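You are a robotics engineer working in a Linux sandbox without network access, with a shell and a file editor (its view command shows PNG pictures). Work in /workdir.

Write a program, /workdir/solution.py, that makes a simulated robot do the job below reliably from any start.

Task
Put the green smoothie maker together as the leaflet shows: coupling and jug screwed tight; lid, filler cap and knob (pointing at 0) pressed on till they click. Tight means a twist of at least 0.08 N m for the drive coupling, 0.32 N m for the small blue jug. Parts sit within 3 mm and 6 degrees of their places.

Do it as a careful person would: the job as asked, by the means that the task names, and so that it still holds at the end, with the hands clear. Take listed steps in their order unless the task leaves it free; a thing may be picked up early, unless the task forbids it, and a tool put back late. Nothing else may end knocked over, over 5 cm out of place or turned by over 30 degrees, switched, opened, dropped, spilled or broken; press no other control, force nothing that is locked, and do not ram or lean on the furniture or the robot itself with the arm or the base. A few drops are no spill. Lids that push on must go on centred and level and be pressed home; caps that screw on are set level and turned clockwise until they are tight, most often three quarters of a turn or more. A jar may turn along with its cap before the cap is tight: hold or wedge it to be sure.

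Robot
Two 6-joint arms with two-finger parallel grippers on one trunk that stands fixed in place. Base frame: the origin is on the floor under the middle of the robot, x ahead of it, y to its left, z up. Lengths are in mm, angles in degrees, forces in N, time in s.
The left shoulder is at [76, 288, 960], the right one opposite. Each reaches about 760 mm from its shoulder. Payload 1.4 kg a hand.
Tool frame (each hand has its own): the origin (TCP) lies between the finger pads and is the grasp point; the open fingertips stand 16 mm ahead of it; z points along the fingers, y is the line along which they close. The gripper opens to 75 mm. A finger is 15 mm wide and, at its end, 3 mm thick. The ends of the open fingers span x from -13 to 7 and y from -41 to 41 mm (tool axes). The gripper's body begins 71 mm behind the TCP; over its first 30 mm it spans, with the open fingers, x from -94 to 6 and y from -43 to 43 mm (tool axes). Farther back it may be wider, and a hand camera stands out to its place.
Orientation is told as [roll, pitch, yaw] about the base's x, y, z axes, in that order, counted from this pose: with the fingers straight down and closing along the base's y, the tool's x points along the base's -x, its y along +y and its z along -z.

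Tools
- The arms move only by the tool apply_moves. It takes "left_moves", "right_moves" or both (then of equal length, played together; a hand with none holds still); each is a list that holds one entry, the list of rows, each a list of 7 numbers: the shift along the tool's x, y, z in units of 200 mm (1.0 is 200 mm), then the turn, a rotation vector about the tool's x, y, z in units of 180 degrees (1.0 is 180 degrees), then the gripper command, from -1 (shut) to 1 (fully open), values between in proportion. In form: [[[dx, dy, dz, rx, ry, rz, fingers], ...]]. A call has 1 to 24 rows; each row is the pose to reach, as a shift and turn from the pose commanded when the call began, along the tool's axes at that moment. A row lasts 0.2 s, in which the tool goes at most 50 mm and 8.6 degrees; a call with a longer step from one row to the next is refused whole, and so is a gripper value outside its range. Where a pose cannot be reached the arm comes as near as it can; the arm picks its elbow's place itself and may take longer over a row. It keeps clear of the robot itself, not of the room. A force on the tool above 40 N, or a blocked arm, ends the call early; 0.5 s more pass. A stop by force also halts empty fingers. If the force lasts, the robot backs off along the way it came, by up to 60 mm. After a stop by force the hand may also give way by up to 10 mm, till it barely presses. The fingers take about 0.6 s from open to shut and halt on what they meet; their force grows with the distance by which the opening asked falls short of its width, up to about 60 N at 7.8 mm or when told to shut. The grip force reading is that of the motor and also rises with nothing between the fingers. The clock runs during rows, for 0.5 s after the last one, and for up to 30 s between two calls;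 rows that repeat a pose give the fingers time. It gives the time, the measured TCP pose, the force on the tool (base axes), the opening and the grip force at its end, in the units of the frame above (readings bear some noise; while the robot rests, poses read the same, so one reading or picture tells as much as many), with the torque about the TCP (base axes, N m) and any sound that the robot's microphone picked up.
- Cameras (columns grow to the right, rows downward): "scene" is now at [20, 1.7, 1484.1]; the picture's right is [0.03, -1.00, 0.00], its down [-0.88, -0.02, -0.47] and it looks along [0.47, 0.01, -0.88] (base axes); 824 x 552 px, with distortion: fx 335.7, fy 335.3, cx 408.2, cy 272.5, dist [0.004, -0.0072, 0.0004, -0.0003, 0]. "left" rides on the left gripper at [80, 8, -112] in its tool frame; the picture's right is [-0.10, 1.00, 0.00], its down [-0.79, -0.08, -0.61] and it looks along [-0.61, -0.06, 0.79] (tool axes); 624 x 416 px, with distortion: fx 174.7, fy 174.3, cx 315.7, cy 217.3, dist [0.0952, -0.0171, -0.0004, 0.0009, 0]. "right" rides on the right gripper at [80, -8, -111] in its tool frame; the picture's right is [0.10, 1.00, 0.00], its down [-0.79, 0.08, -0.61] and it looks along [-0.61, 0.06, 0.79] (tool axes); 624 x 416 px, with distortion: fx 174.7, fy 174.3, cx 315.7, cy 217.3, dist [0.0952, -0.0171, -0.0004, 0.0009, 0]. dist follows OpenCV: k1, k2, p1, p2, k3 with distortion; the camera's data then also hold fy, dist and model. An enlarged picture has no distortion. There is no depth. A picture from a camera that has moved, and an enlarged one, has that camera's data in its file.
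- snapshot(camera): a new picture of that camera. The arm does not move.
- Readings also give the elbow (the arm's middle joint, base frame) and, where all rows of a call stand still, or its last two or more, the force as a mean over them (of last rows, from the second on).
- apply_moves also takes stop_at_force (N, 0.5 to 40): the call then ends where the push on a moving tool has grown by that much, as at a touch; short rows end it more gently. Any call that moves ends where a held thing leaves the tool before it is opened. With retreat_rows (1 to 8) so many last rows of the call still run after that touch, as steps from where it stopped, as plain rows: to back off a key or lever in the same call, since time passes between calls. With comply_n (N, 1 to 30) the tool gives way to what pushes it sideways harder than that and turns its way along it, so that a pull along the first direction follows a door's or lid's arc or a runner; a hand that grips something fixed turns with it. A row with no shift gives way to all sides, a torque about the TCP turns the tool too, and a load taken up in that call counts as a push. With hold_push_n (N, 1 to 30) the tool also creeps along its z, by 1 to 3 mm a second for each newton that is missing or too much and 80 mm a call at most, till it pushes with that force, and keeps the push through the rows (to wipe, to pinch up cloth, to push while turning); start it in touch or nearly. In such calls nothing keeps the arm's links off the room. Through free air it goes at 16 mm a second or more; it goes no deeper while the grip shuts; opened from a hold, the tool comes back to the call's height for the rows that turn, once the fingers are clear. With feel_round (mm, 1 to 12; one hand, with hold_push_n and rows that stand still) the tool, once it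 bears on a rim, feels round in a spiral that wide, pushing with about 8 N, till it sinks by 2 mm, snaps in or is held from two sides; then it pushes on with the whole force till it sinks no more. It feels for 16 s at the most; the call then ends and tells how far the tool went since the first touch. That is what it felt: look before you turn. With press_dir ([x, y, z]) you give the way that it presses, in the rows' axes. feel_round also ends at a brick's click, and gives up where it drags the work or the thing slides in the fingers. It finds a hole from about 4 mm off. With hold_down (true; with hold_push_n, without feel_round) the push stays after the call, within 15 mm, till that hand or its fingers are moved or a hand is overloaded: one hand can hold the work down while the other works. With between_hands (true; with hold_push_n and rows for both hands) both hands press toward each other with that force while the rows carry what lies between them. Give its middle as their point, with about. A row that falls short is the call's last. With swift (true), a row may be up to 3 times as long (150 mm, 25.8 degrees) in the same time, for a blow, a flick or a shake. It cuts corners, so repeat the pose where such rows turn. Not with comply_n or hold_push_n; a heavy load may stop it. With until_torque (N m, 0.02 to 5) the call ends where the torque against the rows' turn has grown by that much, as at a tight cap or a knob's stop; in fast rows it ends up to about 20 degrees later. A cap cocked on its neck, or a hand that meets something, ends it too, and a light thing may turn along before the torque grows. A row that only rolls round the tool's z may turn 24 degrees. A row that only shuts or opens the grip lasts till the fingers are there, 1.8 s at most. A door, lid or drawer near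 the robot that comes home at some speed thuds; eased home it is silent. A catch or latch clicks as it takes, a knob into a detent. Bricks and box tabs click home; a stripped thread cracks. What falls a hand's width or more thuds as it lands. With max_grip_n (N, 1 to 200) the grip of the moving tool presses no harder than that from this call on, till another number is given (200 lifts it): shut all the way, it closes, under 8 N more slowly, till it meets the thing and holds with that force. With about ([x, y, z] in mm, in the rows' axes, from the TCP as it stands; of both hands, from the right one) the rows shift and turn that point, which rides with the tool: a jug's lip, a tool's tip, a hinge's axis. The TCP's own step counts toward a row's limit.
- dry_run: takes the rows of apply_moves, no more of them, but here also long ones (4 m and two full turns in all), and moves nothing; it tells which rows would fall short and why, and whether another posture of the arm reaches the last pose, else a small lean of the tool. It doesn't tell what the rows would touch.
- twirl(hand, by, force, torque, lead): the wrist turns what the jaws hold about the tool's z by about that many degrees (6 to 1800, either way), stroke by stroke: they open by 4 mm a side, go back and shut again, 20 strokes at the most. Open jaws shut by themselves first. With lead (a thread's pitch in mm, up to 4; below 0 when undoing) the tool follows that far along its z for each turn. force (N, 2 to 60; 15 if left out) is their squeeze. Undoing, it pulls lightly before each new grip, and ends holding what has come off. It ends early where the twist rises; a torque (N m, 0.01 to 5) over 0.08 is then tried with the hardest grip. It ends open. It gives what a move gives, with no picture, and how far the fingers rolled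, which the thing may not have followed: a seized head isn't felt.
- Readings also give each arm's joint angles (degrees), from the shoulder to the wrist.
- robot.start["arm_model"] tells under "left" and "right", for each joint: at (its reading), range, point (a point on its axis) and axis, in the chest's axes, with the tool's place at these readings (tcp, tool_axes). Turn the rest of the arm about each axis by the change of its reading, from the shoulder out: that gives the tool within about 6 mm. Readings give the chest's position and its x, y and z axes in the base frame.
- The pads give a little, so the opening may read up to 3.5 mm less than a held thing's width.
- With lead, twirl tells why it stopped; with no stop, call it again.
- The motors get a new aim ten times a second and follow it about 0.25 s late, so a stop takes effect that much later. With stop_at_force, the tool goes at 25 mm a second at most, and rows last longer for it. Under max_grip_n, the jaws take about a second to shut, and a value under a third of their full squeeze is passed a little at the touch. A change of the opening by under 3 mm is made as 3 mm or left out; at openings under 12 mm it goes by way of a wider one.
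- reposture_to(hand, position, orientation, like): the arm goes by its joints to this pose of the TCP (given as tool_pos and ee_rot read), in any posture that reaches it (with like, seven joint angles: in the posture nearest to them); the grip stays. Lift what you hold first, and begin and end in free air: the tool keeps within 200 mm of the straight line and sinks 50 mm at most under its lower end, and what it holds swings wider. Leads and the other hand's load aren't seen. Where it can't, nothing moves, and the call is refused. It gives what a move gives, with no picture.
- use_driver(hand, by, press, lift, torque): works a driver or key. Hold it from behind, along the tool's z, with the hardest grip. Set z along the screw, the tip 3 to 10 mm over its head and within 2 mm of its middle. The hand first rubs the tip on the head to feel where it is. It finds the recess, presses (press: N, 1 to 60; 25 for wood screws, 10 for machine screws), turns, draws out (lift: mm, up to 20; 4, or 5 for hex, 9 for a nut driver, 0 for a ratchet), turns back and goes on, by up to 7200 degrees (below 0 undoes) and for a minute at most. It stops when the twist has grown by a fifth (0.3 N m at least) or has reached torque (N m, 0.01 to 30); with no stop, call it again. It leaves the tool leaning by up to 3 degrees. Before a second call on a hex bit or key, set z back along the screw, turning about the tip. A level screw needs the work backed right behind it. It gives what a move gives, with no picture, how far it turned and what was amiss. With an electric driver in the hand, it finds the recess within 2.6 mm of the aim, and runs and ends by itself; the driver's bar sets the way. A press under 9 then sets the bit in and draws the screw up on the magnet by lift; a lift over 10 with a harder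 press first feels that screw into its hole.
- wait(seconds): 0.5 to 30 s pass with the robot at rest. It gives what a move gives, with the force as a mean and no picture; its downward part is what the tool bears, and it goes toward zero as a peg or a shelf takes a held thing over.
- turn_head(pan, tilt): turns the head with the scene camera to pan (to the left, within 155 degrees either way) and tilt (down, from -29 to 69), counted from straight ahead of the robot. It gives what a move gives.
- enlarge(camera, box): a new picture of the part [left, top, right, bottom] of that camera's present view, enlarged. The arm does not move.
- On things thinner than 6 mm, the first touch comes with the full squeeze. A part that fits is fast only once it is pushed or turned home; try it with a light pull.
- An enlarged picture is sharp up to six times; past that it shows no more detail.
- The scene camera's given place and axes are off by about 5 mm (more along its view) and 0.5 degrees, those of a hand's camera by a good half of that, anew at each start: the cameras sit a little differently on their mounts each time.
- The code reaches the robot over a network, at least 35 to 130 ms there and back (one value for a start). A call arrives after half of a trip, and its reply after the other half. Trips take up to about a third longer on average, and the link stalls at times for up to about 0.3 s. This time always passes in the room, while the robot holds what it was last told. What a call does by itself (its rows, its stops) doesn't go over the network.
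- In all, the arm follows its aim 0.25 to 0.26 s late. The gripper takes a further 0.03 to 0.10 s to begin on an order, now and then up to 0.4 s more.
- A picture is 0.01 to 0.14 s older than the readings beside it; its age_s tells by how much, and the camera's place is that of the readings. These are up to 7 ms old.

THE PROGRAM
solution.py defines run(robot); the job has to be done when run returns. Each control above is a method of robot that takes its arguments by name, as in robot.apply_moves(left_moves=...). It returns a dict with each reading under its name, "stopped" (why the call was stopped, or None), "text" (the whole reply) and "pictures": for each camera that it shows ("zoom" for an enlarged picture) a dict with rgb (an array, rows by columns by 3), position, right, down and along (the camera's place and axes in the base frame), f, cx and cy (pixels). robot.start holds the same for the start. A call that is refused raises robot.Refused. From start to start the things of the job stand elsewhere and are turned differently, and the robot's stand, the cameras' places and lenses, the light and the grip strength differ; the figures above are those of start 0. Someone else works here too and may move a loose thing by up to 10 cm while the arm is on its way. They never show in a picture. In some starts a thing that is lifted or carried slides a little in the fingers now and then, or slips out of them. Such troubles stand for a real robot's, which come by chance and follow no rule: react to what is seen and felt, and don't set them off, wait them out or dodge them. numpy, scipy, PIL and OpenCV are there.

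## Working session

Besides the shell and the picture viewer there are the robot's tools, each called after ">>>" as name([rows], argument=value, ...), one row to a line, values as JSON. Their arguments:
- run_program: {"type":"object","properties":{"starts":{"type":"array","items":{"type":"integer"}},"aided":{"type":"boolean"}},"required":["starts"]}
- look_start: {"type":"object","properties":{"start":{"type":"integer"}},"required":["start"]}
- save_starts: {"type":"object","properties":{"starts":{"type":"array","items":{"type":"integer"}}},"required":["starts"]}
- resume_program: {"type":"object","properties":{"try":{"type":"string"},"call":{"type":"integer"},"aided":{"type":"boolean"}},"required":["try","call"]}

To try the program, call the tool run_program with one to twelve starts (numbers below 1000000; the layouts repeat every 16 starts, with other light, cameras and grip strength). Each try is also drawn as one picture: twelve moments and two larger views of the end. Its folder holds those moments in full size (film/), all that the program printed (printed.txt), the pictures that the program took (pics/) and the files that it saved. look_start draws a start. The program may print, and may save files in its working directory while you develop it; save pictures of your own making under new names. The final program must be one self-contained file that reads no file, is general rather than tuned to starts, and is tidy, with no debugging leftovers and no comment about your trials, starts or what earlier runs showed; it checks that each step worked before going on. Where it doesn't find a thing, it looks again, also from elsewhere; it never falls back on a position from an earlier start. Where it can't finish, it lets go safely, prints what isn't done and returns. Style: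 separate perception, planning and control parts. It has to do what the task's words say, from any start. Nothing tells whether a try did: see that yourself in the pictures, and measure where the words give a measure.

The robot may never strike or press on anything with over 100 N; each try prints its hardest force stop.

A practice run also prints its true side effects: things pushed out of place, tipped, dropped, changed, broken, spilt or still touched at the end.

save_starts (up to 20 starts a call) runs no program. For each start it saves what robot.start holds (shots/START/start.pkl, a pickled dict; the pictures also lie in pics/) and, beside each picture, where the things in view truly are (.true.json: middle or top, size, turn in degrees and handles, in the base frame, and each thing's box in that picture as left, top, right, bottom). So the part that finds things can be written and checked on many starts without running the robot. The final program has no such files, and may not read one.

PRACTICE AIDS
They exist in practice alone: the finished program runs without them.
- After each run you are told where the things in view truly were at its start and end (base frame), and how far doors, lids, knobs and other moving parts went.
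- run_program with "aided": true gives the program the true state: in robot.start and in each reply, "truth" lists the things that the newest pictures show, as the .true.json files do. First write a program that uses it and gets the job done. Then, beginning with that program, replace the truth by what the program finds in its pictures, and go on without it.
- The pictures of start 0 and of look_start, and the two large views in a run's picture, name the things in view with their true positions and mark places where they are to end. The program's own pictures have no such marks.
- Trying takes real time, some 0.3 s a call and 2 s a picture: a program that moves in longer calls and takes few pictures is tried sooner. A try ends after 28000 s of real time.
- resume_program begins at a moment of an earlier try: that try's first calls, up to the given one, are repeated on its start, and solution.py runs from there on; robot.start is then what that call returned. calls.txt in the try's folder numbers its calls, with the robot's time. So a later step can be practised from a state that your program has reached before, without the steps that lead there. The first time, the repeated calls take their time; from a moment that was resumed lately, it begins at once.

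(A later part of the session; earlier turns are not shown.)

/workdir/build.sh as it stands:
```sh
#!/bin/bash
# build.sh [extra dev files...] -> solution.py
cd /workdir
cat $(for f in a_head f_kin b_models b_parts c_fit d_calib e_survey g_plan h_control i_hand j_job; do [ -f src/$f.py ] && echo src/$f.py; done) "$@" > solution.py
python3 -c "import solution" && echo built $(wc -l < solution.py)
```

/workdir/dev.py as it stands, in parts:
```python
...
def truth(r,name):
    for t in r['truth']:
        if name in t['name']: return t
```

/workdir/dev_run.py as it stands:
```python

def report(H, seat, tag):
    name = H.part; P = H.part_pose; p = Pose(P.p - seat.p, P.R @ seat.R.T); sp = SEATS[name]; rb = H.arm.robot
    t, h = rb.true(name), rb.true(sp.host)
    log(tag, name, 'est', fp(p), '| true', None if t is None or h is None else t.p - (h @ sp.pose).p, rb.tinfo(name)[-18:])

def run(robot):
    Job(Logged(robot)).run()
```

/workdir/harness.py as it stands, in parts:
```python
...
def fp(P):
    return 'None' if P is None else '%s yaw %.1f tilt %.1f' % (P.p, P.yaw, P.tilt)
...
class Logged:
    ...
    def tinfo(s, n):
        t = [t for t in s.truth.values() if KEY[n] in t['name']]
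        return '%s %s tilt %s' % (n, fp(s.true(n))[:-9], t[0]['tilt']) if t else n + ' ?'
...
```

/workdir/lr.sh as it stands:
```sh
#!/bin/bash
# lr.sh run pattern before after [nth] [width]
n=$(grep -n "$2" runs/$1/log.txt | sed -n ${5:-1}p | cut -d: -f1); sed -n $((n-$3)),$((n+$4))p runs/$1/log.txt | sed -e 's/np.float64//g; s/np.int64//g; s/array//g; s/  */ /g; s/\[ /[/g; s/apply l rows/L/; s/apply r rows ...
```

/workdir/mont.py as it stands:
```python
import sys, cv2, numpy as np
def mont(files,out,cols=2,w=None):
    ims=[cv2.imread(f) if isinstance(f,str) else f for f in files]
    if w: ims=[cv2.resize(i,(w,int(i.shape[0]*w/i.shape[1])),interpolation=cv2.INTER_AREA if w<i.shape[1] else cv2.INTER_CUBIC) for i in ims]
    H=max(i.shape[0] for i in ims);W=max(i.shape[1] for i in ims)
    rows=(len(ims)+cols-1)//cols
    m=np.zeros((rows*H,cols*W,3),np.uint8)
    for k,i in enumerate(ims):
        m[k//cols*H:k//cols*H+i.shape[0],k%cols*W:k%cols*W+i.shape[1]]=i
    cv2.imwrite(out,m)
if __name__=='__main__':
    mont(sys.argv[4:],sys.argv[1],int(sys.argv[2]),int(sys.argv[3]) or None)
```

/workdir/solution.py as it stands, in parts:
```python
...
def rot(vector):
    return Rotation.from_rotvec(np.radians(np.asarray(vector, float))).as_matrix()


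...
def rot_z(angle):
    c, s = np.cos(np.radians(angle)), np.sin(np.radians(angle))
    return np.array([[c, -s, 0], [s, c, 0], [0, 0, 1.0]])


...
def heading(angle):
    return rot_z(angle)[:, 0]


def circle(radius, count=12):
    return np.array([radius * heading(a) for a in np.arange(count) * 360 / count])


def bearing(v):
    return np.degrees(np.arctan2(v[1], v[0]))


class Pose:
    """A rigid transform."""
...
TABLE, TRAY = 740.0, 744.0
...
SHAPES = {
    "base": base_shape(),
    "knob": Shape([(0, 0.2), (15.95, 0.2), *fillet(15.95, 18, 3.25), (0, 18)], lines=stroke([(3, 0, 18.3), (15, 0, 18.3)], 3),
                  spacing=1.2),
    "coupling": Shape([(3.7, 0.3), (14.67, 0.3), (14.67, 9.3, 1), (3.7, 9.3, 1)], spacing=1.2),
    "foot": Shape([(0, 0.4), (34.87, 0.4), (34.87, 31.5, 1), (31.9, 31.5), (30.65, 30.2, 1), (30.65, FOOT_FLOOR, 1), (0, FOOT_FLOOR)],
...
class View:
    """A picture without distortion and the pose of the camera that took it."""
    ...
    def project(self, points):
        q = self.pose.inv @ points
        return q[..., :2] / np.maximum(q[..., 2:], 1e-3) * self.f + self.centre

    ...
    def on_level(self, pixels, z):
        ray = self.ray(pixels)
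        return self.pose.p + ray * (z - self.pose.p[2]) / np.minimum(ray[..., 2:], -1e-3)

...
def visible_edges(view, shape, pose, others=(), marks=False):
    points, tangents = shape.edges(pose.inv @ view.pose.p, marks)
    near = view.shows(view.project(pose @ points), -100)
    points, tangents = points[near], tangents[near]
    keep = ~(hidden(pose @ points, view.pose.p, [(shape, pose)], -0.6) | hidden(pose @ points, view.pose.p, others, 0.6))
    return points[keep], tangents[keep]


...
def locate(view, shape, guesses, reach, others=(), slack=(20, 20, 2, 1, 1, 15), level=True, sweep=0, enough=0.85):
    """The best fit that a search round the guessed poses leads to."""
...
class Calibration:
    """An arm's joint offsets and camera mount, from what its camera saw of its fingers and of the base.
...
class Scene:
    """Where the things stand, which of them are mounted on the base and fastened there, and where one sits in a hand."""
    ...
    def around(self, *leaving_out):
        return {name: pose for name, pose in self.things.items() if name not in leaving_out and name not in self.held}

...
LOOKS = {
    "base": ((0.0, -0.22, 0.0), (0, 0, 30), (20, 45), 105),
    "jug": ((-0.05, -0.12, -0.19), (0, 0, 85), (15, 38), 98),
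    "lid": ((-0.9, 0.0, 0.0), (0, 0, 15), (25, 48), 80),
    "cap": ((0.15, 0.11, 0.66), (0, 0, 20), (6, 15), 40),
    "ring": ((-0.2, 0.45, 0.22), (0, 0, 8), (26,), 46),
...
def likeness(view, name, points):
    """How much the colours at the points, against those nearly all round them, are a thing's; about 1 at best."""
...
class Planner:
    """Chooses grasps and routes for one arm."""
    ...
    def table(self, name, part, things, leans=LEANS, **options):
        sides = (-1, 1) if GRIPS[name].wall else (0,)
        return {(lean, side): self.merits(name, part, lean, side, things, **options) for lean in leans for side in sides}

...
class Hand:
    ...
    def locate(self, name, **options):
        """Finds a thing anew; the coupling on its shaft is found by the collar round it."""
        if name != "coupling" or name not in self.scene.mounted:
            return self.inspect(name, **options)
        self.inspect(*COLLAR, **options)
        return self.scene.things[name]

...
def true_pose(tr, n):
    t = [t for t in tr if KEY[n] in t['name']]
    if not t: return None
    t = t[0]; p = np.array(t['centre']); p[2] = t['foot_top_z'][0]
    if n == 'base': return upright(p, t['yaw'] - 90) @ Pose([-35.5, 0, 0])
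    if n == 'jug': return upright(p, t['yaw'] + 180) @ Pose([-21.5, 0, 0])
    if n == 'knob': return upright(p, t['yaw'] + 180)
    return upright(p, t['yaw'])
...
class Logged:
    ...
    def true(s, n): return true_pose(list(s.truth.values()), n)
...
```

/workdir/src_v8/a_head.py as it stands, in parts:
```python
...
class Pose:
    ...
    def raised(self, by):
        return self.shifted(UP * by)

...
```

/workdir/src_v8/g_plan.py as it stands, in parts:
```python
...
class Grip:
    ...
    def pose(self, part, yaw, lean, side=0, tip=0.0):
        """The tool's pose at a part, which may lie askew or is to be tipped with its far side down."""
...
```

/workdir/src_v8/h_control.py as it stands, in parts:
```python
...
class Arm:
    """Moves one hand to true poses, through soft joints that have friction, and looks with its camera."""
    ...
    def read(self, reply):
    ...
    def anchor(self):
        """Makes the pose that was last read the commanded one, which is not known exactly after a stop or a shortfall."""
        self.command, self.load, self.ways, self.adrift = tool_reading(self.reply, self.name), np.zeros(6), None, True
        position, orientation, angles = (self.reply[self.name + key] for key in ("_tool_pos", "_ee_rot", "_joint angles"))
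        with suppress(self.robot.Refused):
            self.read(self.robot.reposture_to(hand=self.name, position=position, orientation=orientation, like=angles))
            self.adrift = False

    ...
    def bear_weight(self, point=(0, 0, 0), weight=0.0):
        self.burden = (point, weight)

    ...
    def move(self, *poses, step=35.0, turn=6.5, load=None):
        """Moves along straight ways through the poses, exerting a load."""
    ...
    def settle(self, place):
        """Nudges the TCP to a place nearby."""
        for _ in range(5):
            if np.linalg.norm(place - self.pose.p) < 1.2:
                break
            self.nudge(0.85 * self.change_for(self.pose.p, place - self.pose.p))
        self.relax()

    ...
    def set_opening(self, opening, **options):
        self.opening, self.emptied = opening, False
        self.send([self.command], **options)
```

>>> resume_program(try="036_start187", call=539, aided=true)

```text
start 187: the program ran to its end; ended at 658 s after 6 calls; force stops 0; side effects: none; picture: runs/040_start187/film.png
truly, at the start (base frame, mm): green motor base middle [492.0, -121.0, 792.0], turned -82.0 degrees; jug foot middle [568.0, 185.0, 760.0], turned 5.0 degrees; sealing ring middle [560.0, 82.0, 754.0], turned -88.0 degrees; speed knob middle [431.0, 264.0, 753.0], turned 93.0 degrees; drive coupling middle [465.0, 79.0, 750.0], turned -88.0 degrees; small blue jug middle [552.0, -441.0, 819.0], turned 83.0 degrees; small black lid middle [478.0, -297.0, 759.0], turned -97.0 degrees; yellow filler cap middle [434.0, -456.0, 758.0], turned -97.0 degrees; baking tray middle [514.0, -380.0, 746.0], turned -97.0 degrees; baking tray middle [518.0, 141.0, 746.0], turned -88.0 degrees
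truly, at the end (base frame, mm): green motor base middle [477.0, -83.0, 792.0], turned -81.0 degrees; jug foot middle [513.0, -76.0, 848.0], turned -81.0 degrees; sealing ring middle [513.0, -76.0, 854.0], turned -108.0 degrees; speed knob middle [419.0, -91.0, 783.0], turned -82.0 degrees; small blue jug middle [525.0, -403.0, 782.0], turned 122.0 degrees; small black lid middle [476.0, -294.0, 759.0], turned -96.0 degrees; yellow filler cap middle [434.0, -456.0, 758.0], turned -97.0 degrees; baking tray middle [514.0, -380.0, 746.0], turned -97.0 degrees
stopped in row 5 (right hand): the held thing left the tool
[ 570.6 -368.6  979.5] 0.0 jug [ 513.6 -384.8  687. ] yaw -58.0 tilt 83 [[525.0, -403.0, 782.0]]
```

```bash
cd /workdir; cat > exp10.py <<'E'

def run(robot):
    robot.start = dict(robot.wait(seconds=0.5)); robot.start['pictures'] = {'right': robot.snapshot(camera='right')['pictures']['right']}
    rb = Logged(robot); arm = Arm(rb, 'right'); arm.opening = 40; arm.anchor()
    def rep(tag):
        rb.snapshot(camera='right')
        print(tag, arm.reading.p, arm.width, rb.tinfo('jug'), [t['centre'] for t in rb.truth.values() if 'blue' in t['name']])
    rep('start')
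    target = arm.pose.raised(-DEEPER)
    arm.move(target, step=7); arm.settle(target.p); rep('down')
    arm.set_opening(0, max_grip_n=200); rep('shut')
    arm.bear_weight((0, 0, 0), 2.0); arm.move(arm.pose.raised(25), step=10); rep('lifted')
    try: arm.move(arm.pose.raised(110), step=35)
    except Trouble as t: print(t)
    rep('up')
DEEPER = 12
E
./build.sh harness.py exp10.py
```

```text
built 2309
```

>>> resume_program(try="036_start187", call=533, aided=true)

```text
start 187: the program ran to its end; ended at 662 s after 17 calls; force stops 0; side effects: none; picture: runs/041_start187/film.png
truly, at the start (base frame, mm): green motor base middle [492.0, -121.0, 792.0], turned -82.0 degrees; jug foot middle [568.0, 185.0, 760.0], turned 5.0 degrees; sealing ring middle [560.0, 82.0, 754.0], turned -88.0 degrees; speed knob middle [431.0, 264.0, 753.0], turned 93.0 degrees; drive coupling middle [465.0, 79.0, 750.0], turned -88.0 degrees; small blue jug middle [552.0, -441.0, 819.0], turned 83.0 degrees; small black lid middle [478.0, -297.0, 759.0], turned -97.0 degrees; yellow filler cap middle [434.0, -456.0, 758.0], turned -97.0 degrees; baking tray middle [514.0, -380.0, 746.0], turned -97.0 degrees; baking tray middle [518.0, 141.0, 746.0], turned -88.0 degrees
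truly, at the end (base frame, mm): green motor base middle [477.0, -83.0, 792.0], turned -81.0 degrees; jug foot middle [513.0, -76.0, 848.0], turned -81.0 degrees; sealing ring middle [513.0, -76.0, 854.0], turned -108.0 degrees; speed knob middle [419.0, -91.0, 783.0], turned -82.0 degrees; drive coupling middle [512.0, -77.0, 838.0], turned -99.0 degrees; small blue jug middle [637.0, -428.0, 787.0], turned 33.0 degrees; small black lid middle [478.0, -297.0, 759.0], turned -97.0 degrees; yellow filler cap middle [434.0, -456.0, 758.0], turned -97.0 degrees; baking tray middle [514.0, -380.0, 746.0], turned -97.0 degrees
start [ 568.2 -369.6  898.9] 40.2 jug [ 554.6 -419.7  744. ] yaw -97.0 tilt 0 [[552.0, -441.0, 819.0]]
down [ 568.2 -370.1  886.4] 40.2 jug [ 554.6 -419.7  744. ] yaw -97.0 tilt 0 [[552.0, -441.0, 819.0]]
shut [ 568.1 -370.2  886.4] 4.7 jug [ 555.9 -418.6  744. ] yaw -95.0 tilt 0 [[554.0, -440.0, 819.0]]
lifted [ 570.  -369.4  910.1] 4.7 jug [ 556.9 -417.6  765. ] yaw -95.0 tilt 0 [[555.0, -439.0, 841.0]]
stopped in row 4 (right hand): the held thing left the tool
up [ 572.8 -369.8 1020.2] 0.0 jug [ 655.  -416.3  703. ] yaw -147.0 tilt 91 [[637.0, -428.0, 787.0]]
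```

```bash
cd /workdir; ls runs/036_start179/dbg | grep findjug | grep pkl | tr '\n' ' '; echo; ls runs/036_start187/dbg | grep findjug | grep pkl| tr '\n' ' '; echo; ls runs/028_start124/dbg | grep findjug | grep pkl| tr '\n' ' '; cat > t68.py <<'E'
import sys, glob, pickle, cv2, time, numpy as np
from solution import *
def load(f):
    d = pickle.load(open(f,'rb'))
    v = View(dict(f=d['f'], cx=d['c'][0], cy=d['c'][1], rgb=cv2.imdecode(d['png'],1)), Pose(*d['cam']))
    return v
def lying(place, toward, way):
    R = rot_z(toward) @ rot([0, 83, 0]) @ rot_z(61 * way)
    return Pose(np.append((place - 85 * R[:, 2])[:2], TRAY + 38.5), R)
ims=[]
for f in sys.argv[1:]:
    v = load(f); place = v.on_level(v.size/2, TRAY+48); t=time.time()
    g = [lying(place, a, w) for a in range(0,360,15) for w in (-1,1)]
    fit = locate(v, SHAPES['jug'], g, 70, slack=(15,15,15,8,8,20), sweep=30)
    P = fit.pose; print(f[5:], fp(P), 'q %.2f'%fit.quality, 'axis %.0f'%bearing(P.R[:,2]), 'handle', P.R[:,0], 'like', likeness(v,'jug',P @ [LOOKS['jug'][1]]), '%.1fs'%(time.time()-t))
    im = v.rgb[...,::-1].copy(); p,_ = visible_edges(v, SHAPES['jug'], P)
    for u in v.project(P @ p): cv2.circle(im, tuple(np.round(u).astype(int)), 1, (255,0,255), -1)
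    ims.append(cv2.resize(im,(520,347)))
while len(ims)%3: ims.append(0*ims[0])
cv2.imwrite('/tmp/m.png', np.vstack([np.hstack(ims[i:i+3]) for i in range(0,len(ims),3)]))
E
./build.sh harness.py dev_run.py
```

```text
002_findjug.pkl 020_findjug.pkl 132_findjug.pkl 140_findjug.pkl 141_findjug.pkl 145_findjug.pkl 146_findjug.pkl 152_findjug.pkl 155_findjug.pkl 156_findjug.pkl 157_findjug.pkl 158_findjug.pkl 159_findjug.pkl 160_findjug.pkl 161_findjug.pkl 167_findjug.pkl 170_findjug.pkl 171_findjug.pkl 172_findjug.pkl 173_findjug.pkl 174_findjug.pkl 175_findjug.pkl 176_findjug.pkl 182_findjug.pkl 185_findjug.pkl 186_findjug.pkl 187_findjug.pkl 188_findjug.pkl 189_findjug.pkl 190_findjug.pkl 191_findjug.pkl 197_findjug.pkl 200_findjug.pkl 201_findjug.pkl 202_findjug.pkl 203_findjug.pkl 204_findjug.pkl 205_findjug.pkl 206_findjug.pkl 212_findjug.pkl 215_findjug.pkl 216_findjug.pkl 217_findjug.pkl 218_findjug.pkl 219_findjug.pkl 220_findjug.pkl 221_findjug.pkl 227_findjug.pkl 230_findjug.pkl 231_findjug.pkl 232_findjug.pkl 233_findjug.pkl 234_findjug.pkl 235_findjug.pkl 236_findjug.pkl 
002_findjug.pkl 026_findjug.pkl 091_findjug.pkl 126_findjug.pkl 127_findjug.pkl 133_findjug.pkl 136_findjug.pkl 137_findjug.pkl 143_findjug.pkl 146_findjug.pkl 147_findjug.pkl 153_findjug.pkl 156_findjug.pkl 157_findjug.pkl 163_findjug.pkl 166_findjug.pkl 167_findjug.pkl 173_findjug.pkl 176_findjug.pkl 177_findjug.pkl 183_findjug.pkl 186_findjug.pkl 187_findjug.pkl 
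002_findjug.pkl 017_findjug.pkl 096_findjug.pkl 117_findjug.pkl 123_findjug.pkl 126_findjug.pkl 127_findjug.pkl 128_findjug.pkl 129_findjug.pkl 130_findjug.pkl 132_findjug.pkl 135_findjug.pkl 136_findjug.pkl 137_findjug.pkl 138_findjug.pkl 139_findjug.pkl 141_findjug.pkl 144_findjug.pkl 145_findjug.pkl 146_findjug.pkl 147_findjug.pkl 149_findjug.pkl 152_findjug.pkl 153_findjug.pkl 154_findjug.pkl 155_findjug.pkl 156_findjug.pkl 158_findjug.pkl 161_findjug.pkl 162_findjug.pkl 163_findjug.pkl 164_findjug.pkl 165_findjug.pkl 167_findjug.pkl 170_findjug.pkl 171_findjug.pkl 172_findjug.pkl 173_findjug.pkl 174_findjug.pkl built 2301
```

```bash
cd /workdir; python3 t68.py runs/036_start179/dbg/{140,141,155}_findjug.pkl runs/036_start187/dbg/{126,127,136}_findjug.pkl runs/028_start124/dbg/{117,123,126}_findjug.pkl
```

```text
036_start179/dbg/140_findjug.pkl [ 711.1 -141.3  795. ] yaw 124.9 tilt 91.6 q 0.66 axis 59 handle [-0.8  0.5 -0.4] like [0.7] 1.0s
036_start179/dbg/141_findjug.pkl [ 707.7 -141.   798.4] yaw 2.1 tilt 92.7 q 0.81 axis 58 handle [ 0.7 -0.5 -0.6] like [0.7] 1.1s
036_start179/dbg/155_findjug.pkl [ 705.  -137.1  800.4] yaw 2.3 tilt 92.1 q 0.73 axis 58 handle [ 0.7 -0.5 -0.6] like [0.4] 0.9s
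036_start187/dbg/126_findjug.pkl [ 586.3 -326.8  774.8] yaw -75.5 tilt 82.5 q 0.84 axis -136 handle [ 0.6 -0.7 -0.5] like [0.9] 1.1s
036_start187/dbg/127_findjug.pkl [ 586.2 -326.7  774.9] yaw -75.7 tilt 82.5 q 0.84 axis -136 handle [ 0.6 -0.7 -0.5] like [0.9] 1.1s
036_start187/dbg/136_findjug.pkl [ 582.9 -321.   780.3] yaw -56.2 tilt 82.0 q 0.75 axis -135 handle [ 0.7 -0.7 -0.2] like [0.7] 0.9s
028_start124/dbg/117_findjug.pkl [ 530.  -374.9  782.8] yaw -167.0 tilt 83.6 q 0.79 axis -113 handle [-0.8  0.3 -0.6] like [0.5] 1.1s
028_start124/dbg/123_findjug.pkl [ 531.3 -376.5  780.7] yaw -52.8 tilt 83.6 q 0.84 axis -113 handle [ 0.8 -0.4 -0.5] like [0.5] 1.0s
028_start124/dbg/126_findjug.pkl [ 507.6 -363.5  782.8] yaw -172.0 tilt 81.1 q 0.44 axis -113 handle [-0.8  0.3 -0.5] like [0.5] 0.9s
```

View /tmp/m.png

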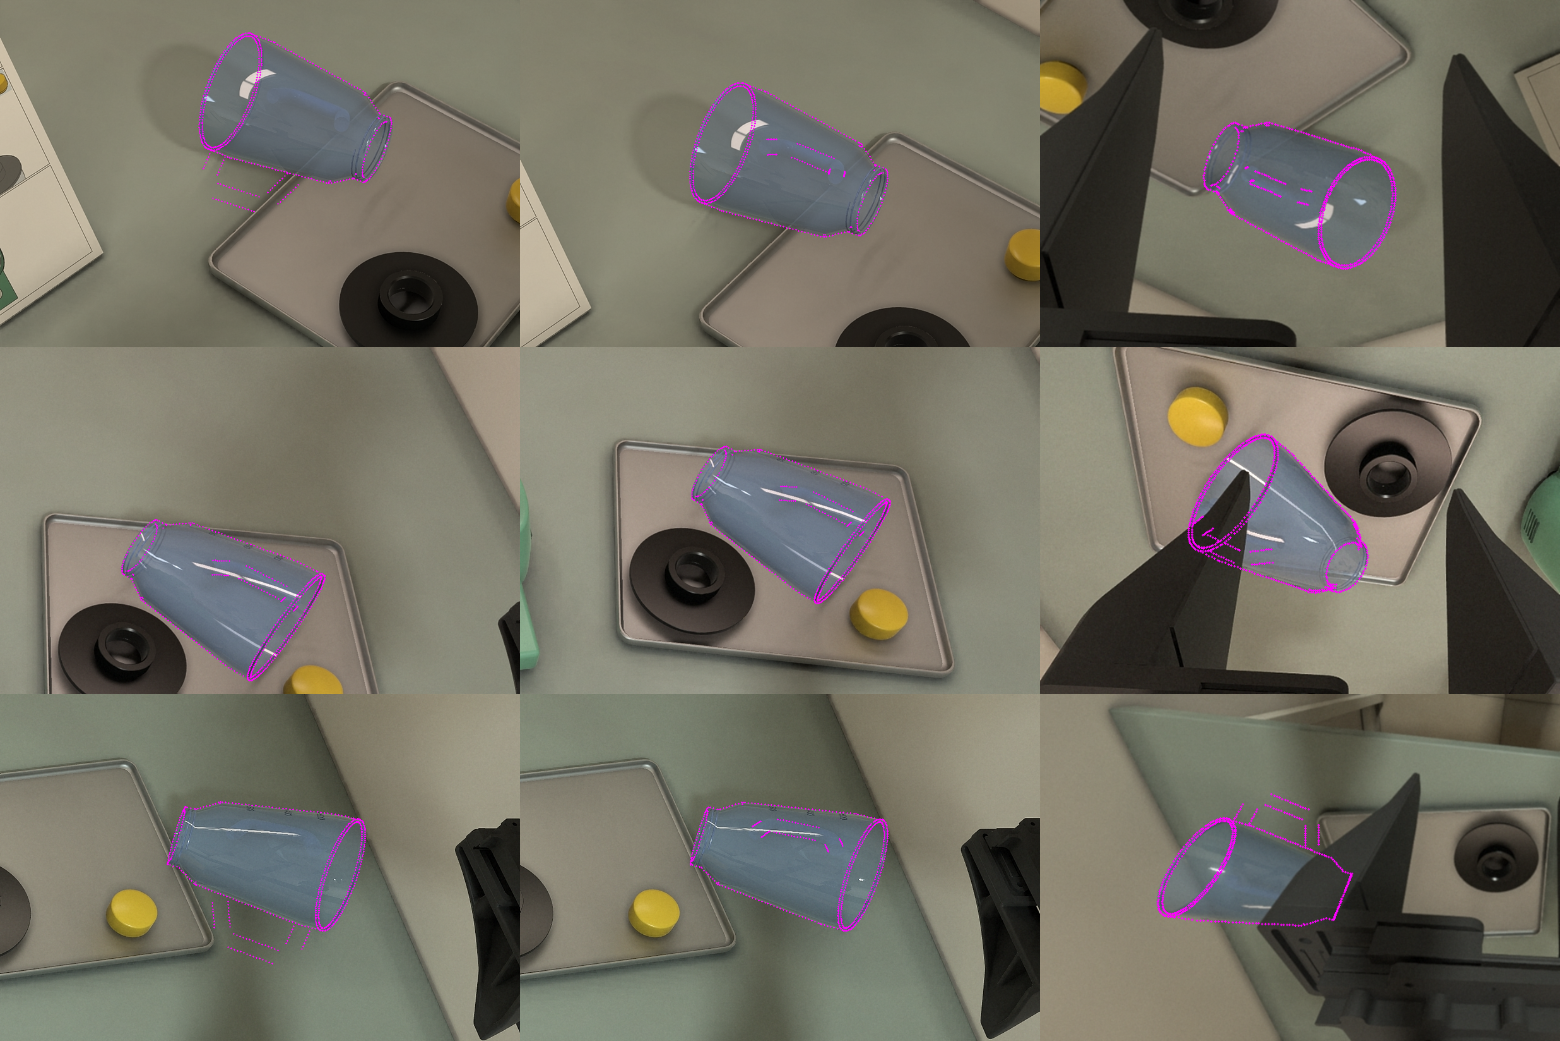

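```bash
cd /workdir; cat > t69.py <<'E'
import sys, json, glob, time
from solution import *
import solution; solution.log = lambda *a: None
def lying(place, toward, way):
    R = rot_z(toward) @ rot([0, 83, 0]) @ rot_z(61 * way)
    return Pose(np.append((place - 85 * R[:, 2])[:2], TRAY + 38.5), R)
def truth(k):
    tr=[]
    for f in glob.glob('shots/%d/pics/*scene.true.json'%k): tr=json.load(open(f))
    return tr if isinstance(tr,list) else tr['things']
P={s:Planner(Calibration(s,Pose())) for s in (1,-1)}
for k in (3,0,2,15,11,12,7,8,9,13,1,4):
    tr=truth(k); S=Scene()
    for n in ('base','jug','lid','cap'):
        t=true_pose(tr,n)
        if t is not None: S.things[n]=t
    if 'jug' not in S.things: continue
    j=S.things['jug'].p; out=[]
    for a in range(0,360,30):
        S.things['jug']=lying(j+55*heading(a),a,1); best=[]
        for s in (-1,1):
            T=P[s].table('jug',S.things['jug'],S.around('lid','cap'),np.arange(-45,80,15),rise=20)
            best.append(max(m.max() for m in T.values()))
        out.append('%4s'%(('R' if best[0]>0 else '')+('L' if best[1]>0 else '') or '-'))
    print(k, j[:2], ''.join(out), flush=True)
E
python3 t69.py
```

```text
3 [ 713.5 -157.2]    -   -   -   L  RL  RL  RL   R   R   R   -   -
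0 [ 712.6 -195.4]    -   -   -   L  RL  RL  RL   R   R   R   -   -
2 [ 687.5 -183.1]    -   -   -   L  RL  RL  RL   R   R   R   -   -
15 [ 755.6 -181.7]    -   -   -   -  RL  RL  RL   R   R   R   -   -
11 [ 554.6 -419.7]    -   -   R   R  RL   R   R   R   R   R   -   -
12 [ 558.  -262.7]    -   -   L   L  RL  RL  RL   R   R   R   R   -
7 [ 569.6 -304.5]    -   -   -  RL  RL  RL  RL   R   R   R   -   -
8 [ 615.  -292.7]    -   -   -  RL  RL  RL  RL   R   R   R   -   -
9 [ 611.8 -368.1]    -   -   -   R  RL  RL   R   R   R   R   -   -
13 [ 610.5 -255.6]    -   -   -  RL  RL  RL  RL   R   R   R   -   -
1 [ 611.8 -314.6]    -   -   -  RL  RL  RL  RL   R   R   R   -   -
4 [ 599.1 -444.6]    -   -   R   R   R   R   R   R   R   R   -   -
```

```bash
cd /workdir; cat > t70.py <<'E'
exec(open('t69.py').read().split('for k in')[0])
for k in (3,11,12,8):
    tr=truth(k); S=Scene()
    for n in ('base','jug','lid','cap'):
        t=true_pose(tr,n)
        if t is not None: S.things[n]=t
    j=S.things['jug'].p; print(k, j)
    for a in range(45,316,22):
        S.things['jug']=lying(j+55*heading(a),a,1); o=[]
        for s in (-1,1):
            T=P[s].table('jug',S.things['jug'],S.around(),np.arange(-40,80,10),rise=20)
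            o.append(''.join('#' if max(T[l,1].max(),T[l,-1].max())>0.5 else '+' if max(T[l,1].max(),T[l,-1].max())>0 else '.' for l in np.arange(-40,80,10)))
        print('  %4d'%a,*o)
E
python3 t70.py
```

```text
3 [ 713.5 -157.2  744. ]
    45 ............ ............
    67 ............ ............
    89 ............ ..+......##.
   111 .........##. ..#########.
   133 ..#########. ..#########.
   155 ..#########. ..#########.
   177 ..#########. ..#########.
   199 ..########+. ..+......##.
   221 ..#########. ............
   243 ..#########. ............
   265 ..+....####. ............
   287 ............ ............
   309 ............ ............
11 [ 554.6 -419.7  744. ]
    45 ............ ............
    67 .........##. ............
    89 .......####. ............
   111 ..##+######. ....++##....
   133 ..#########. ....+###....
   155 ..##....+++. ............
   177 ..##.....++. ............
   199 ..#########. ............
   221 ..##+######. ............
   243 ......#####. ............
   265 .........##. ............
   287 ............ ............
   309 ............ ............
12 [ 558.  -262.7  744. ]
    45 ............ ............
    67 ............ ..+......+#.
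    89 ............ ..###.......
   111 ......+####. ..#########.
   133 ..##+######. ..#########.
   155 ..#########. ..#########.
   177 ..#+......+. ..#########.
   199 ..##....+++. ..+......##.
   221 ..#########. ............
   243 ..##+######. ............
   265 .......####. ............
   287 .........##. ............
   309 ............ ............
8 [ 615.  -292.7  744. ]
    45 ............ ............
    67 ............ ............
    89 ........###. ..#+....###.
   111 ..#...#####. ..#########.
   133 ..#########. ..########+.
   155 ..#########. ..#########.
   177 ..##...+##+. ..##...####.
   199 ..##..+####. ............
   221 ..#########. ............
   243 ..##+######. ............
   265 .......####. ............
   287 ..........#. ............
   309 ............ ............
```

```bash
cd /workdir; ./lr.sh 036_start201 "TROUBLE ring" 14 0 1 170; grep "^plan ring" runs/036_start201/log.txt; echo; ./lr.sh 036_start205 "TROUBLE ring" 34 0 1 150; grep "^plan ring\|^examine ring\|^tuck" runs/036_start205/log.txt | cut -c1-150; ./lr.sh 036_start205 "TROUBLE foot" 4 0 1 150;  ./lr.sh 036_start187 "TROUBLE foot" 4 0 1 150
```

```text
 #497 t553.0 L 1 p[541.1 96.2 765.8] F[-1.1 0.3 0.2] w15.9/0 
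 #498 t553.8 L 1 p[540.7 96.6 766.5] F[1.3 -0.5 0.7] w15.9/0 
 #499 t554.6 L 1 p[541.2 96.9 765.7] F[0.1 0.3 1.1] w15.9/0 
 #500 t555.4 L 1 p[540.6 96.1 761.7] F[-0.6 -0.1 0.3] w15.9/0 
 #501 t556.2 L 1 p[540.7 97.2 762.2] F[-0.2 0.6 -0.3] w15.9/0 
reach ring [-1.3 0.3 0.4]
 #502 t557.4 apply {'max_grip_n': 15} l rows 1 p[540.5 96.9 762.1] F[0.5 -0.4 -0.5] w6.5/14 
look ring [550.6 114.9 752.5] yaw 0.0 tilt 3.9 q 0.85 263 moved [-0.7 -4.5 0.9] true ring [551. 116. 751.] yaw -99.0 tilt 4
 #504 t558.8 L 3 p[540.1 97.8 785.6] F[0.1 -0.6 -0.4] w6.5/14 
held ring [550.4 114.7 772.6] yaw -0.1 tilt 3.0 q 0.86 265 moved [0.4 -0.3 -3.6] true ring [551. 116. 771.] yaw -100.0 tilt 3
 #506 t562.9 L 17 p[403.4 -94.6 921.6] F[1.3 0. 0.3] w6.2/14 
look base [411.9 -86.1 730.1] yaw 31.3 tilt 1.8 q 0.84 303 moved [-11.4 10.8 -12.1] true base [420.9 -91.8 740. ] yaw 32.0 tilt 0
 #509 t564.5 L 1 p[402.3 -94. 919.5] F[0.6 -1.2 0. ] w6.2/14 
held ring [416.8 -89.8 902.7] yaw -29.9 tilt 10.2 q 0.80 265 moved [-0.2 0.3 0.4] true ring [415. -85. 893.] yaw -129.0 tilt 10
TROUBLE ring the seat of the ring is out of reach
plan ring 1.3572665639599426 (np.int64(-20), np.int64(25), -1) 29.017330595343367
plan ring 1.358290225473978 (np.int64(-20), np.int64(25), -1) 28.45220994493323

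gauge ring est [-0.6 0.6 21.4] yaw -0.2 tilt 0.1 | true [-2. 0. 20.6] yaw -121.0 tilt 10
line [-2.5 -0.2 0. ] high 10.0 [1 0 1 0 0]
 #478 t529.5 L 1 p[506.6 -2. 888.8] F[-1.5 1. 0.7] w6.8/12 
line [-0.8 -0.4 0. ] high 8.1 [1 0 1 0 0]
 #479 t530.3 L 1 p[507. -3.3 885.2] F[-2.5 1.2 -1. ] w6.8/12 
line [0.9 -0.8 0. ] high 4.1 [0 0 1 1 0]
 #480 t531.1 L 1 p[504.6 -2.7 884.3] F[-1.9 0.5 -0.2] w6.8/13 
line [-1.4 0.1 0. ] high 3.4 [0 0 1 0 0]
 #481 t531.8 L 1 p[506.5 -3.6 884. ] F[1.5 -0.3 1.2] w6.8/12 
line [0.9 0.2 0. ] high 2.7 [0 0 1 0 0]
 #482 t532.6 L 1 p[505. -3.4 883.5] F[1.5 -0.6 0.4] w6.8/13 
line [-0.5 0. 0. ] high 2.5 [0 0 0 0 0]
 #483 t533.6 L 2 p[503.8 -2.8 878.3] F[-2.7 1.6 -0.5] w6.8/12 
 #485 t534.4 L 1 p[503.9 -2.1 877. ] F[-1.5 1.3 -1.1] w6.8/12 
held ring [516.5 7.9 864.4] yaw -25.3 tilt 10.3 q 0.82 251 moved [-0.2 0.1 0.2] true ring [516. 8. 857.] yaw -121.0 tilt 10
look base [519.6 6.4 739.5] yaw -179.7 tilt 0.2 q 0.97 215 moved [0.2 0.4 -0.5] true base [518.5 7. 740. ] yaw -180.0 tilt 0
gauge ring est [-2.4 1. 8. ] yaw -0.4 tilt 1.1 | true [-3. 0. 5.6] yaw -121.0 tilt 10
 #488 t535.9 L 2 p[505. -0.7 876.5] F[-0.5 -0.1 -0.3] w6.8/12 
look base [519.9 6.8 739.9] yaw -179.6 tilt 0.2 q 0.96 215 moved [0.3 0.4 0.4] true base [518.5 7. 740. ] yaw -180.0 tilt 0
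gauge ring est [-1.7 2.1 7.9] yaw -0.2 tilt 1.1 | true [-2. 1. 5.6] yaw -121.0 tilt 10
 #490 t536.9 L 1 p[504.9 -0.7 876.6] F[0.1 -0.2 1.2] w6.8/12 
 #491 t537.6 L 1 p[505.1 -0.5 874.1] F[-1.6 0.7 0. ] w6.8/13 
 #492 t538.4 L 1 p[505.4 -0.2 874.5] F[0. -0.8 -1. ] w6.8/12 
 #493 t539.4 L 1 p[505.3 -0.2 874.5] F[0.2 0.4 -0.5] w15.8/0 
 #494 t540.7 L 4 p[513.1 8.5 876.2] F[-1.4 1.7 -0.5] w15.8/0 
 #495 t541.7 L 2 p[512.5 9.4 892.8] F[-2.7 1.4 0. ] w15.8/0 
 #496 t544.3 L 10 p[455.7 55.2 891.1] F[1.9 -1. 0.1] w75.1/0 
look base [519.5 8.4 740.4] yaw -179.6 tilt 0.1 q 0.85 239 moved [-0.4 1.6 0.5] true base [518.5 7. 740. ] yaw -180.0 tilt 0
look ring [518.6 9.5 857.4] yaw -25.2 tilt 9.2 q 0.74 254 moved [-1.2 0.5 5.2] true ring [517. 9. 851.] yaw -121.0 tilt 10
examine ring [0.5 1.2 5.2] yaw -114.9 tilt 8.9 ring [517. 9. 851.] yaw -121.0 tilt 10 base [518.5 7. 740. ] yaw -180.0 tilt 0
 #499 t547.9 L 11 p[447. 13.9 894.2] F[-1.6 2.3 -1.4] w75.1/0 
look base [519.3 8.3 740.2] yaw -179.8 tilt 0.3 q 0.86 245 moved [-0.2 -0.1 -0.2] true base [518.5 7. 740. ] yaw -180.0 tilt 0
look ring [518.1 9.5 857.5] yaw -25.5 tilt 9.4 q 0.74 265 moved [-1.4 0.9 5.5] true ring [517. 9. 851.] yaw -121.0 tilt 10
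examine ring [0.9 1.4 5.5] yaw -114.9 tilt 9.0 ring [517. 9. 851.] yaw -121.0 tilt 10 base [518.5 7. 740. ] yaw -180.0 tilt 0
TROUBLE ring the ring does not sit right
plan ring 1.27251906499687 (np.int64(-5), np.int64(30), -1) -114.60941363863333
examine ring [0.5 1.2 5.2] yaw -114.9 tilt 8.9 ring [517.   9. 851.] yaw -121.0 tilt 10 base [518.5   7.  740. ] yaw -180.0 tilt 0
examine ring [0.9 1.4 5.5] yaw -114.9 tilt 9.0 ring [517.   9. 851.] yaw -121.0 tilt 10 base [518.5   7.  740. ] yaw -180.0 tilt 0
tuck (np.int64(-80), np.int64(30), 1) [ 1.  -0.2  0. ] [-1.4  0.9  0. ] [5.2 0.4 2.2] ring [518.   8. 852.] yaw -120.0 tilt 0
tuck end [25.3 -7.3  7.3] ring [518.   8. 852.] yaw -120.0 tilt 0
examine ring [-2.3 -0.1  8. ] yaw 0.3 tilt 12.0 ring [517.   7. 854.] yaw -115.0 tilt 11 base [518.5   7.  740. ] yaw -180.0 tilt 0
examine ring [-1.5 -0.6  7.6] yaw -0.5 tilt 11.6 ring [517.   7. 854.] yaw -115.0 tilt 11 base [518.5   7.  740. ] yaw -180.0 tilt 0
tuck (np.int64(-80), np.int64(40), -1) [-0.9  0.5  0. ] [ 0.6 -1.5  0. ] [-4.6  1.3  6.8] ring [516.   7. 851.] yaw -116.0 tilt 12
tuck end [-20.3  10.4   1.8] ring [517.   8. 852.] yaw -119.0 tilt 1
examine ring [0.2 1.3 0.4] yaw -0.0 tilt 0.6 ring [516.   9. 852.] yaw -120.0 tilt 0 base [518.5   7.  740. ] yaw -180.0 tilt 0
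 #403 t461.6 L 22 p[564.4 383.1 815.1] F[-0.2 -1.3 -0.7] w23.9/0 
look foot [573.2 345.5 746.4] yaw -76.4 tilt 0.1 q 0.23 366 moved [-0.6 -6.2 2.4] true foot [505. 362. 744.] yaw -70.0 tilt 0
 #405 t464.2 L 3 p[564.3 383. 814.9] F[-0.5 0.2 1.1] w23.9/0 
look foot [574.6 352. 745.7] yaw -73.6 tilt 0.4 q 0.17 359 moved [0.8 0.3 1.7] true foot [493. 364. 744.] yaw -70.0 tilt 0
TROUBLE foot the foot is not where it was
 #431 t535.0 L 16 p[566.3 150.1 821.9] F[0.6 -1.4 1.1] w23.8/0 
look foot [577.9 184.2 742.2] yaw -10.4 tilt 0.2 q 0.20 363 moved [3.5 1.3 -1.8] true foot [543. 238. 744.] yaw 4.0 tilt 0
 #433 t537.2 L 3 p[566.2 150.3 821.6] F[-1. -0.3 0.1] w23.8/0 
look foot [578.3 184.5 741.9] yaw -10.5 tilt 0.2 q 0.18 363 moved [3.9 1.6 -2.1] true foot [543. 238. 744.] yaw 4.0 tilt 0
TROUBLE foot the foot is not where it was
```

```bash
cd /workdir; n=$(grep -n "TROUBLE ring" runs/036_start201/log.txt | cut -d: -f1); k=$(head -$n runs/036_start201/log.txt | grep -c "^look\|^held\|^find"); echo $k; python3 mont.py /tmp/m.png 3 520 $(for i in -3 -2 -1 0 1 2; do ls runs/036_start201/dbg/$(printf %03d $((k+i)))*.jpg; done); head -$n runs/036_start201/log.txt | grep "^look base\|^cal" | tail -8 | cut -c1-160;  tail -n +$n runs/036_start201/log.txt | grep "^look base\|^cal\|^find base" | head -6 | cut -c1-160
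```

```text
112
look base [420.2 -92.9 740.1] yaw 31.6 tilt 0.1 q 0.87 380 moved [-0.3  0.5 -0. ] true base [420.9 -91.8 740. ] yaw 32.0 tilt 0
look base [420.  -93.  740.4] yaw 31.6 tilt 0.1 q 0.84 308 moved [-0.3 -0.1  0.3] true base [420.9 -91.8 740. ] yaw 32.0 tilt 0
look base [420.3 -93.1 741. ] yaw 31.4 tilt 0.2 q 0.90 500 moved [ 0.4 -0.1  0.6] true base [420.9 -91.8 740. ] yaw 32.0 tilt 0
look base [420.6 -92.8 740.6] yaw 31.6 tilt 0.2 q 0.94 418 moved [ 0.3  0.3 -0.4] true base [420.9 -91.8 740. ] yaw 32.0 tilt 0
look base [420.9 -94.3 740.5] yaw 31.3 tilt 0.2 q 0.91 325 moved [ 0.3 -1.5 -0. ] true base [420.9 -91.8 740. ] yaw 32.0 tilt 0
look base [421.8 -94.8 741.1] yaw 31.5 tilt 0.3 q 0.92 242 moved [ 0.9 -0.5  0.6] true base [420.9 -91.8 740. ] yaw 32.0 tilt 0
look base [423.3 -96.8 742.3] yaw 31.4 tilt 0.3 q 0.95 297 moved [ 1.5 -2.   1.2] true base [420.9 -91.8 740. ] yaw 32.0 tilt 0
look base [411.9 -86.1 730.1] yaw 31.3 tilt 1.8 q 0.84 303 moved [-11.4  10.8 -12.1] true base [420.9 -91.8 740. ] yaw 32.0 tilt 0
find base [411.9 -86.1] [414.7 -92.1 736.5] yaw 32.0 tilt 0.4 q 0.83 true base [420.9 -91.8 740. ] yaw 32.0 tilt 0
look base [420.  -95.1 740.6] yaw 31.3 tilt 0.5 q 0.93 276 moved [ 5.3 -3.   0.6] true base [420.9 -91.8 740. ] yaw 32.0 tilt 0
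look base [419.3 -94.5 739.5] yaw 31.3 tilt 0.4 q 0.93 265 moved [-0.7  0.6 -1.1] true base [420.9 -91.8 740. ] yaw 32.0 tilt 0
look base [419.6 -94.4 740.6] yaw 31.4 tilt 0.4 q 0.92 256 moved [0.3 0.2 1. ] true base [420.9 -91.8 740. ] yaw 32.0 tilt 0
look base [419.9 -94.5 740.2] yaw 31.4 tilt 0.4 q 0.92 247 moved [ 0.3 -0.1 -0.4] true base [420.9 -91.8 740. ] yaw 32.0 tilt 0
look base [419.8 -92.5 740.4] yaw 31.4 tilt 0.1 q 0.85 329 moved [-0.1  2.   0.2] true base [420.9 -91.8 740. ] yaw 32.0 tilt 0
```

View /tmp/m.png

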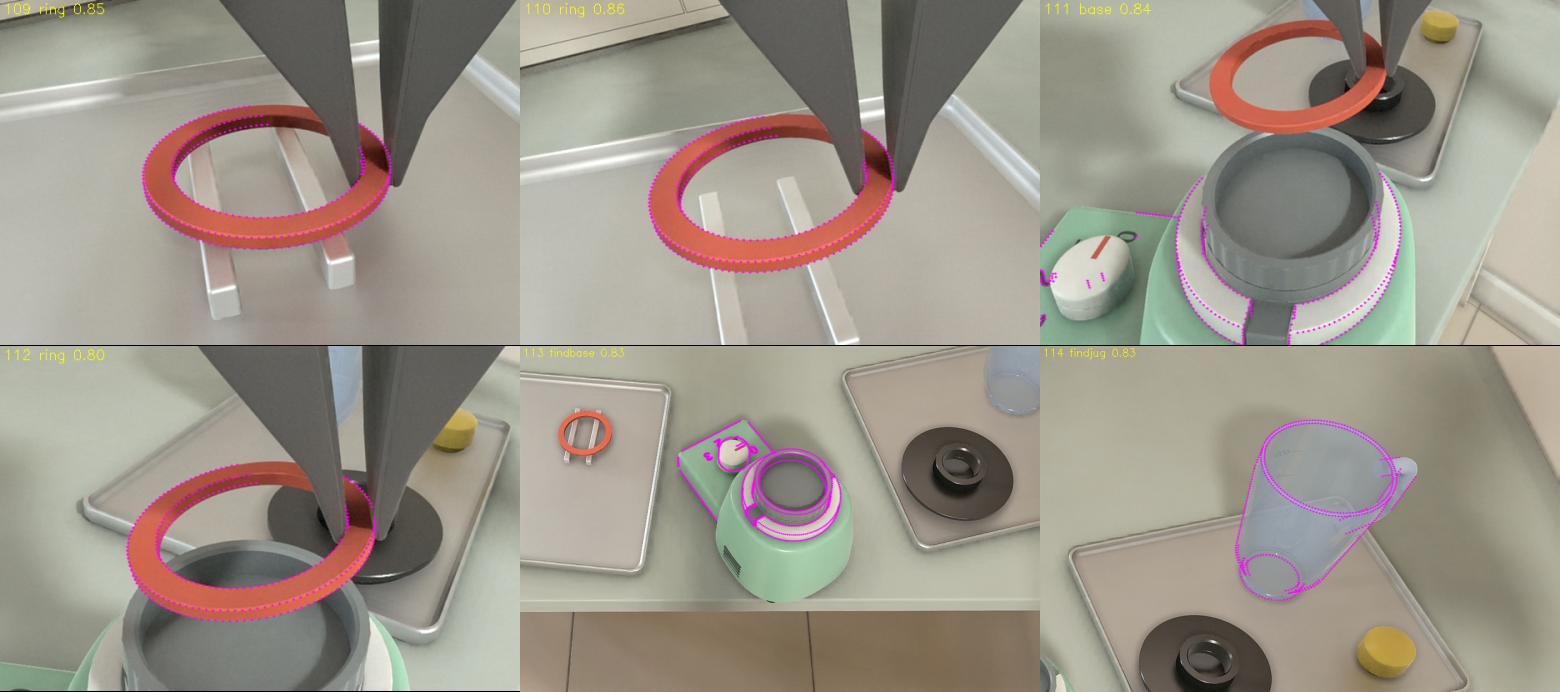

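```bash
cd /workdir; ls; ls src; wc -l src/*; cat build.sh; cat ed.py
```

```text
__pycache__
base1.pkl
baseviews.pkl
build.sh
bundle.py
cal12.pkl
cal12b.pkl
dev.py
dev_run.py
devvis.py
dv.py
ed.py
exp1.py
exp10.py
exp2.py
exp3.py
exp4.py
exp5.py
exp6.py
exp7.py
exp8.py
exp9.py
exp_from.py
exp_knob.py
exp_left.py
exp_pull.py
fails.py
glyphs.pkl
harness.py
ik.py
ims_base.pkl
ims_foot.pkl
ims_knob.pkl
kin.py
lg.sh
lr.sh
lv.sh
mont.py
pics
res1.pkl
runs
shapes0.py
shapes1.py
shots
solution.py
src
src_v1
src_v2
src_v3
src_v4
src_v5
src_v6
src_v7
src_v8
start0
t1.py
t10.py
t11.py
t12.py
t13.py
t14.py
t15.py
t16.py
t17.py
t18.py
t19.py
t2.py
t20.py
t21.py
t22.py
t23.py
t24.py
t25.py
t26.py
t27.py
t28.py
t29.py
t3.py
t30.py
t31.py
t32.py
t33.py
t34.py
t35.py
t36.py
t37.py
t38.py
t39.py
t4.py
t40.py
t41.py
t42.py
t43.py
t44.py
t45.py
t46.py
t47.py
t48.py
t49.py
t5.py
t50.py
t51.py
t52.py
t53.py
t54.py
t55.py
t56.py
t57.py
t58.py
t59.py
t6.py
t60.py
t61.py
t62.py
t63.py
t64.py
t65.py
t66.py
t67.py
t68.py
t69.py
t7.py
t70.py
t8.py
t9.py
vis0.py
which.py
a_head.py
b_models.py
b_parts.py
c_fit.py
d_calib.py
e_survey.py
f_kin.py
g_plan.py
h_control.py
i_hand.py
j_job.py
   115 src/a_head.py
   148 src/b_models.py
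    85 src/b_parts.py
   221 src/c_fit.py
   259 src/d_calib.py
   161 src/e_survey.py
    70 src/f_kin.py
   338 src/g_plan.py
   232 src/h_control.py
   408 src/i_hand.py
   200 src/j_job.py
  2237 total
#!/bin/bash
# build.sh [extra dev files...] -> solution.py
cd /workdir
cat $(for f in a_head f_kin b_models b_parts c_fit d_calib e_survey g_plan h_control i_hand j_job; do [ -f src/$f.py ] && echo src/$f.py; done) "$@" > solution.py
python3 -c "import solution" && echo built $(wc -l < solution.py)
def sub(f,a,b,n=1):
    f=f if '/' in f else '/workdir/src/'+f+'.py'
    s=open(f).read(); assert s.count(a)>=1,(f,a); assert n==0 or s.count(a)==1,('ambiguous',f,a); open(f,'w').write(s.replace(a,b))
def cut(f,a,b,new):
    "replace from the line starting with a up to (not including) b"
    f='/workdir/src/'+f+'.py'; s=open(f).read(); i=s.index(a); j=s.index(b,i+len(a)) if b else len(s); open(f,'w').write(s[:i]+new+s[j:])
```

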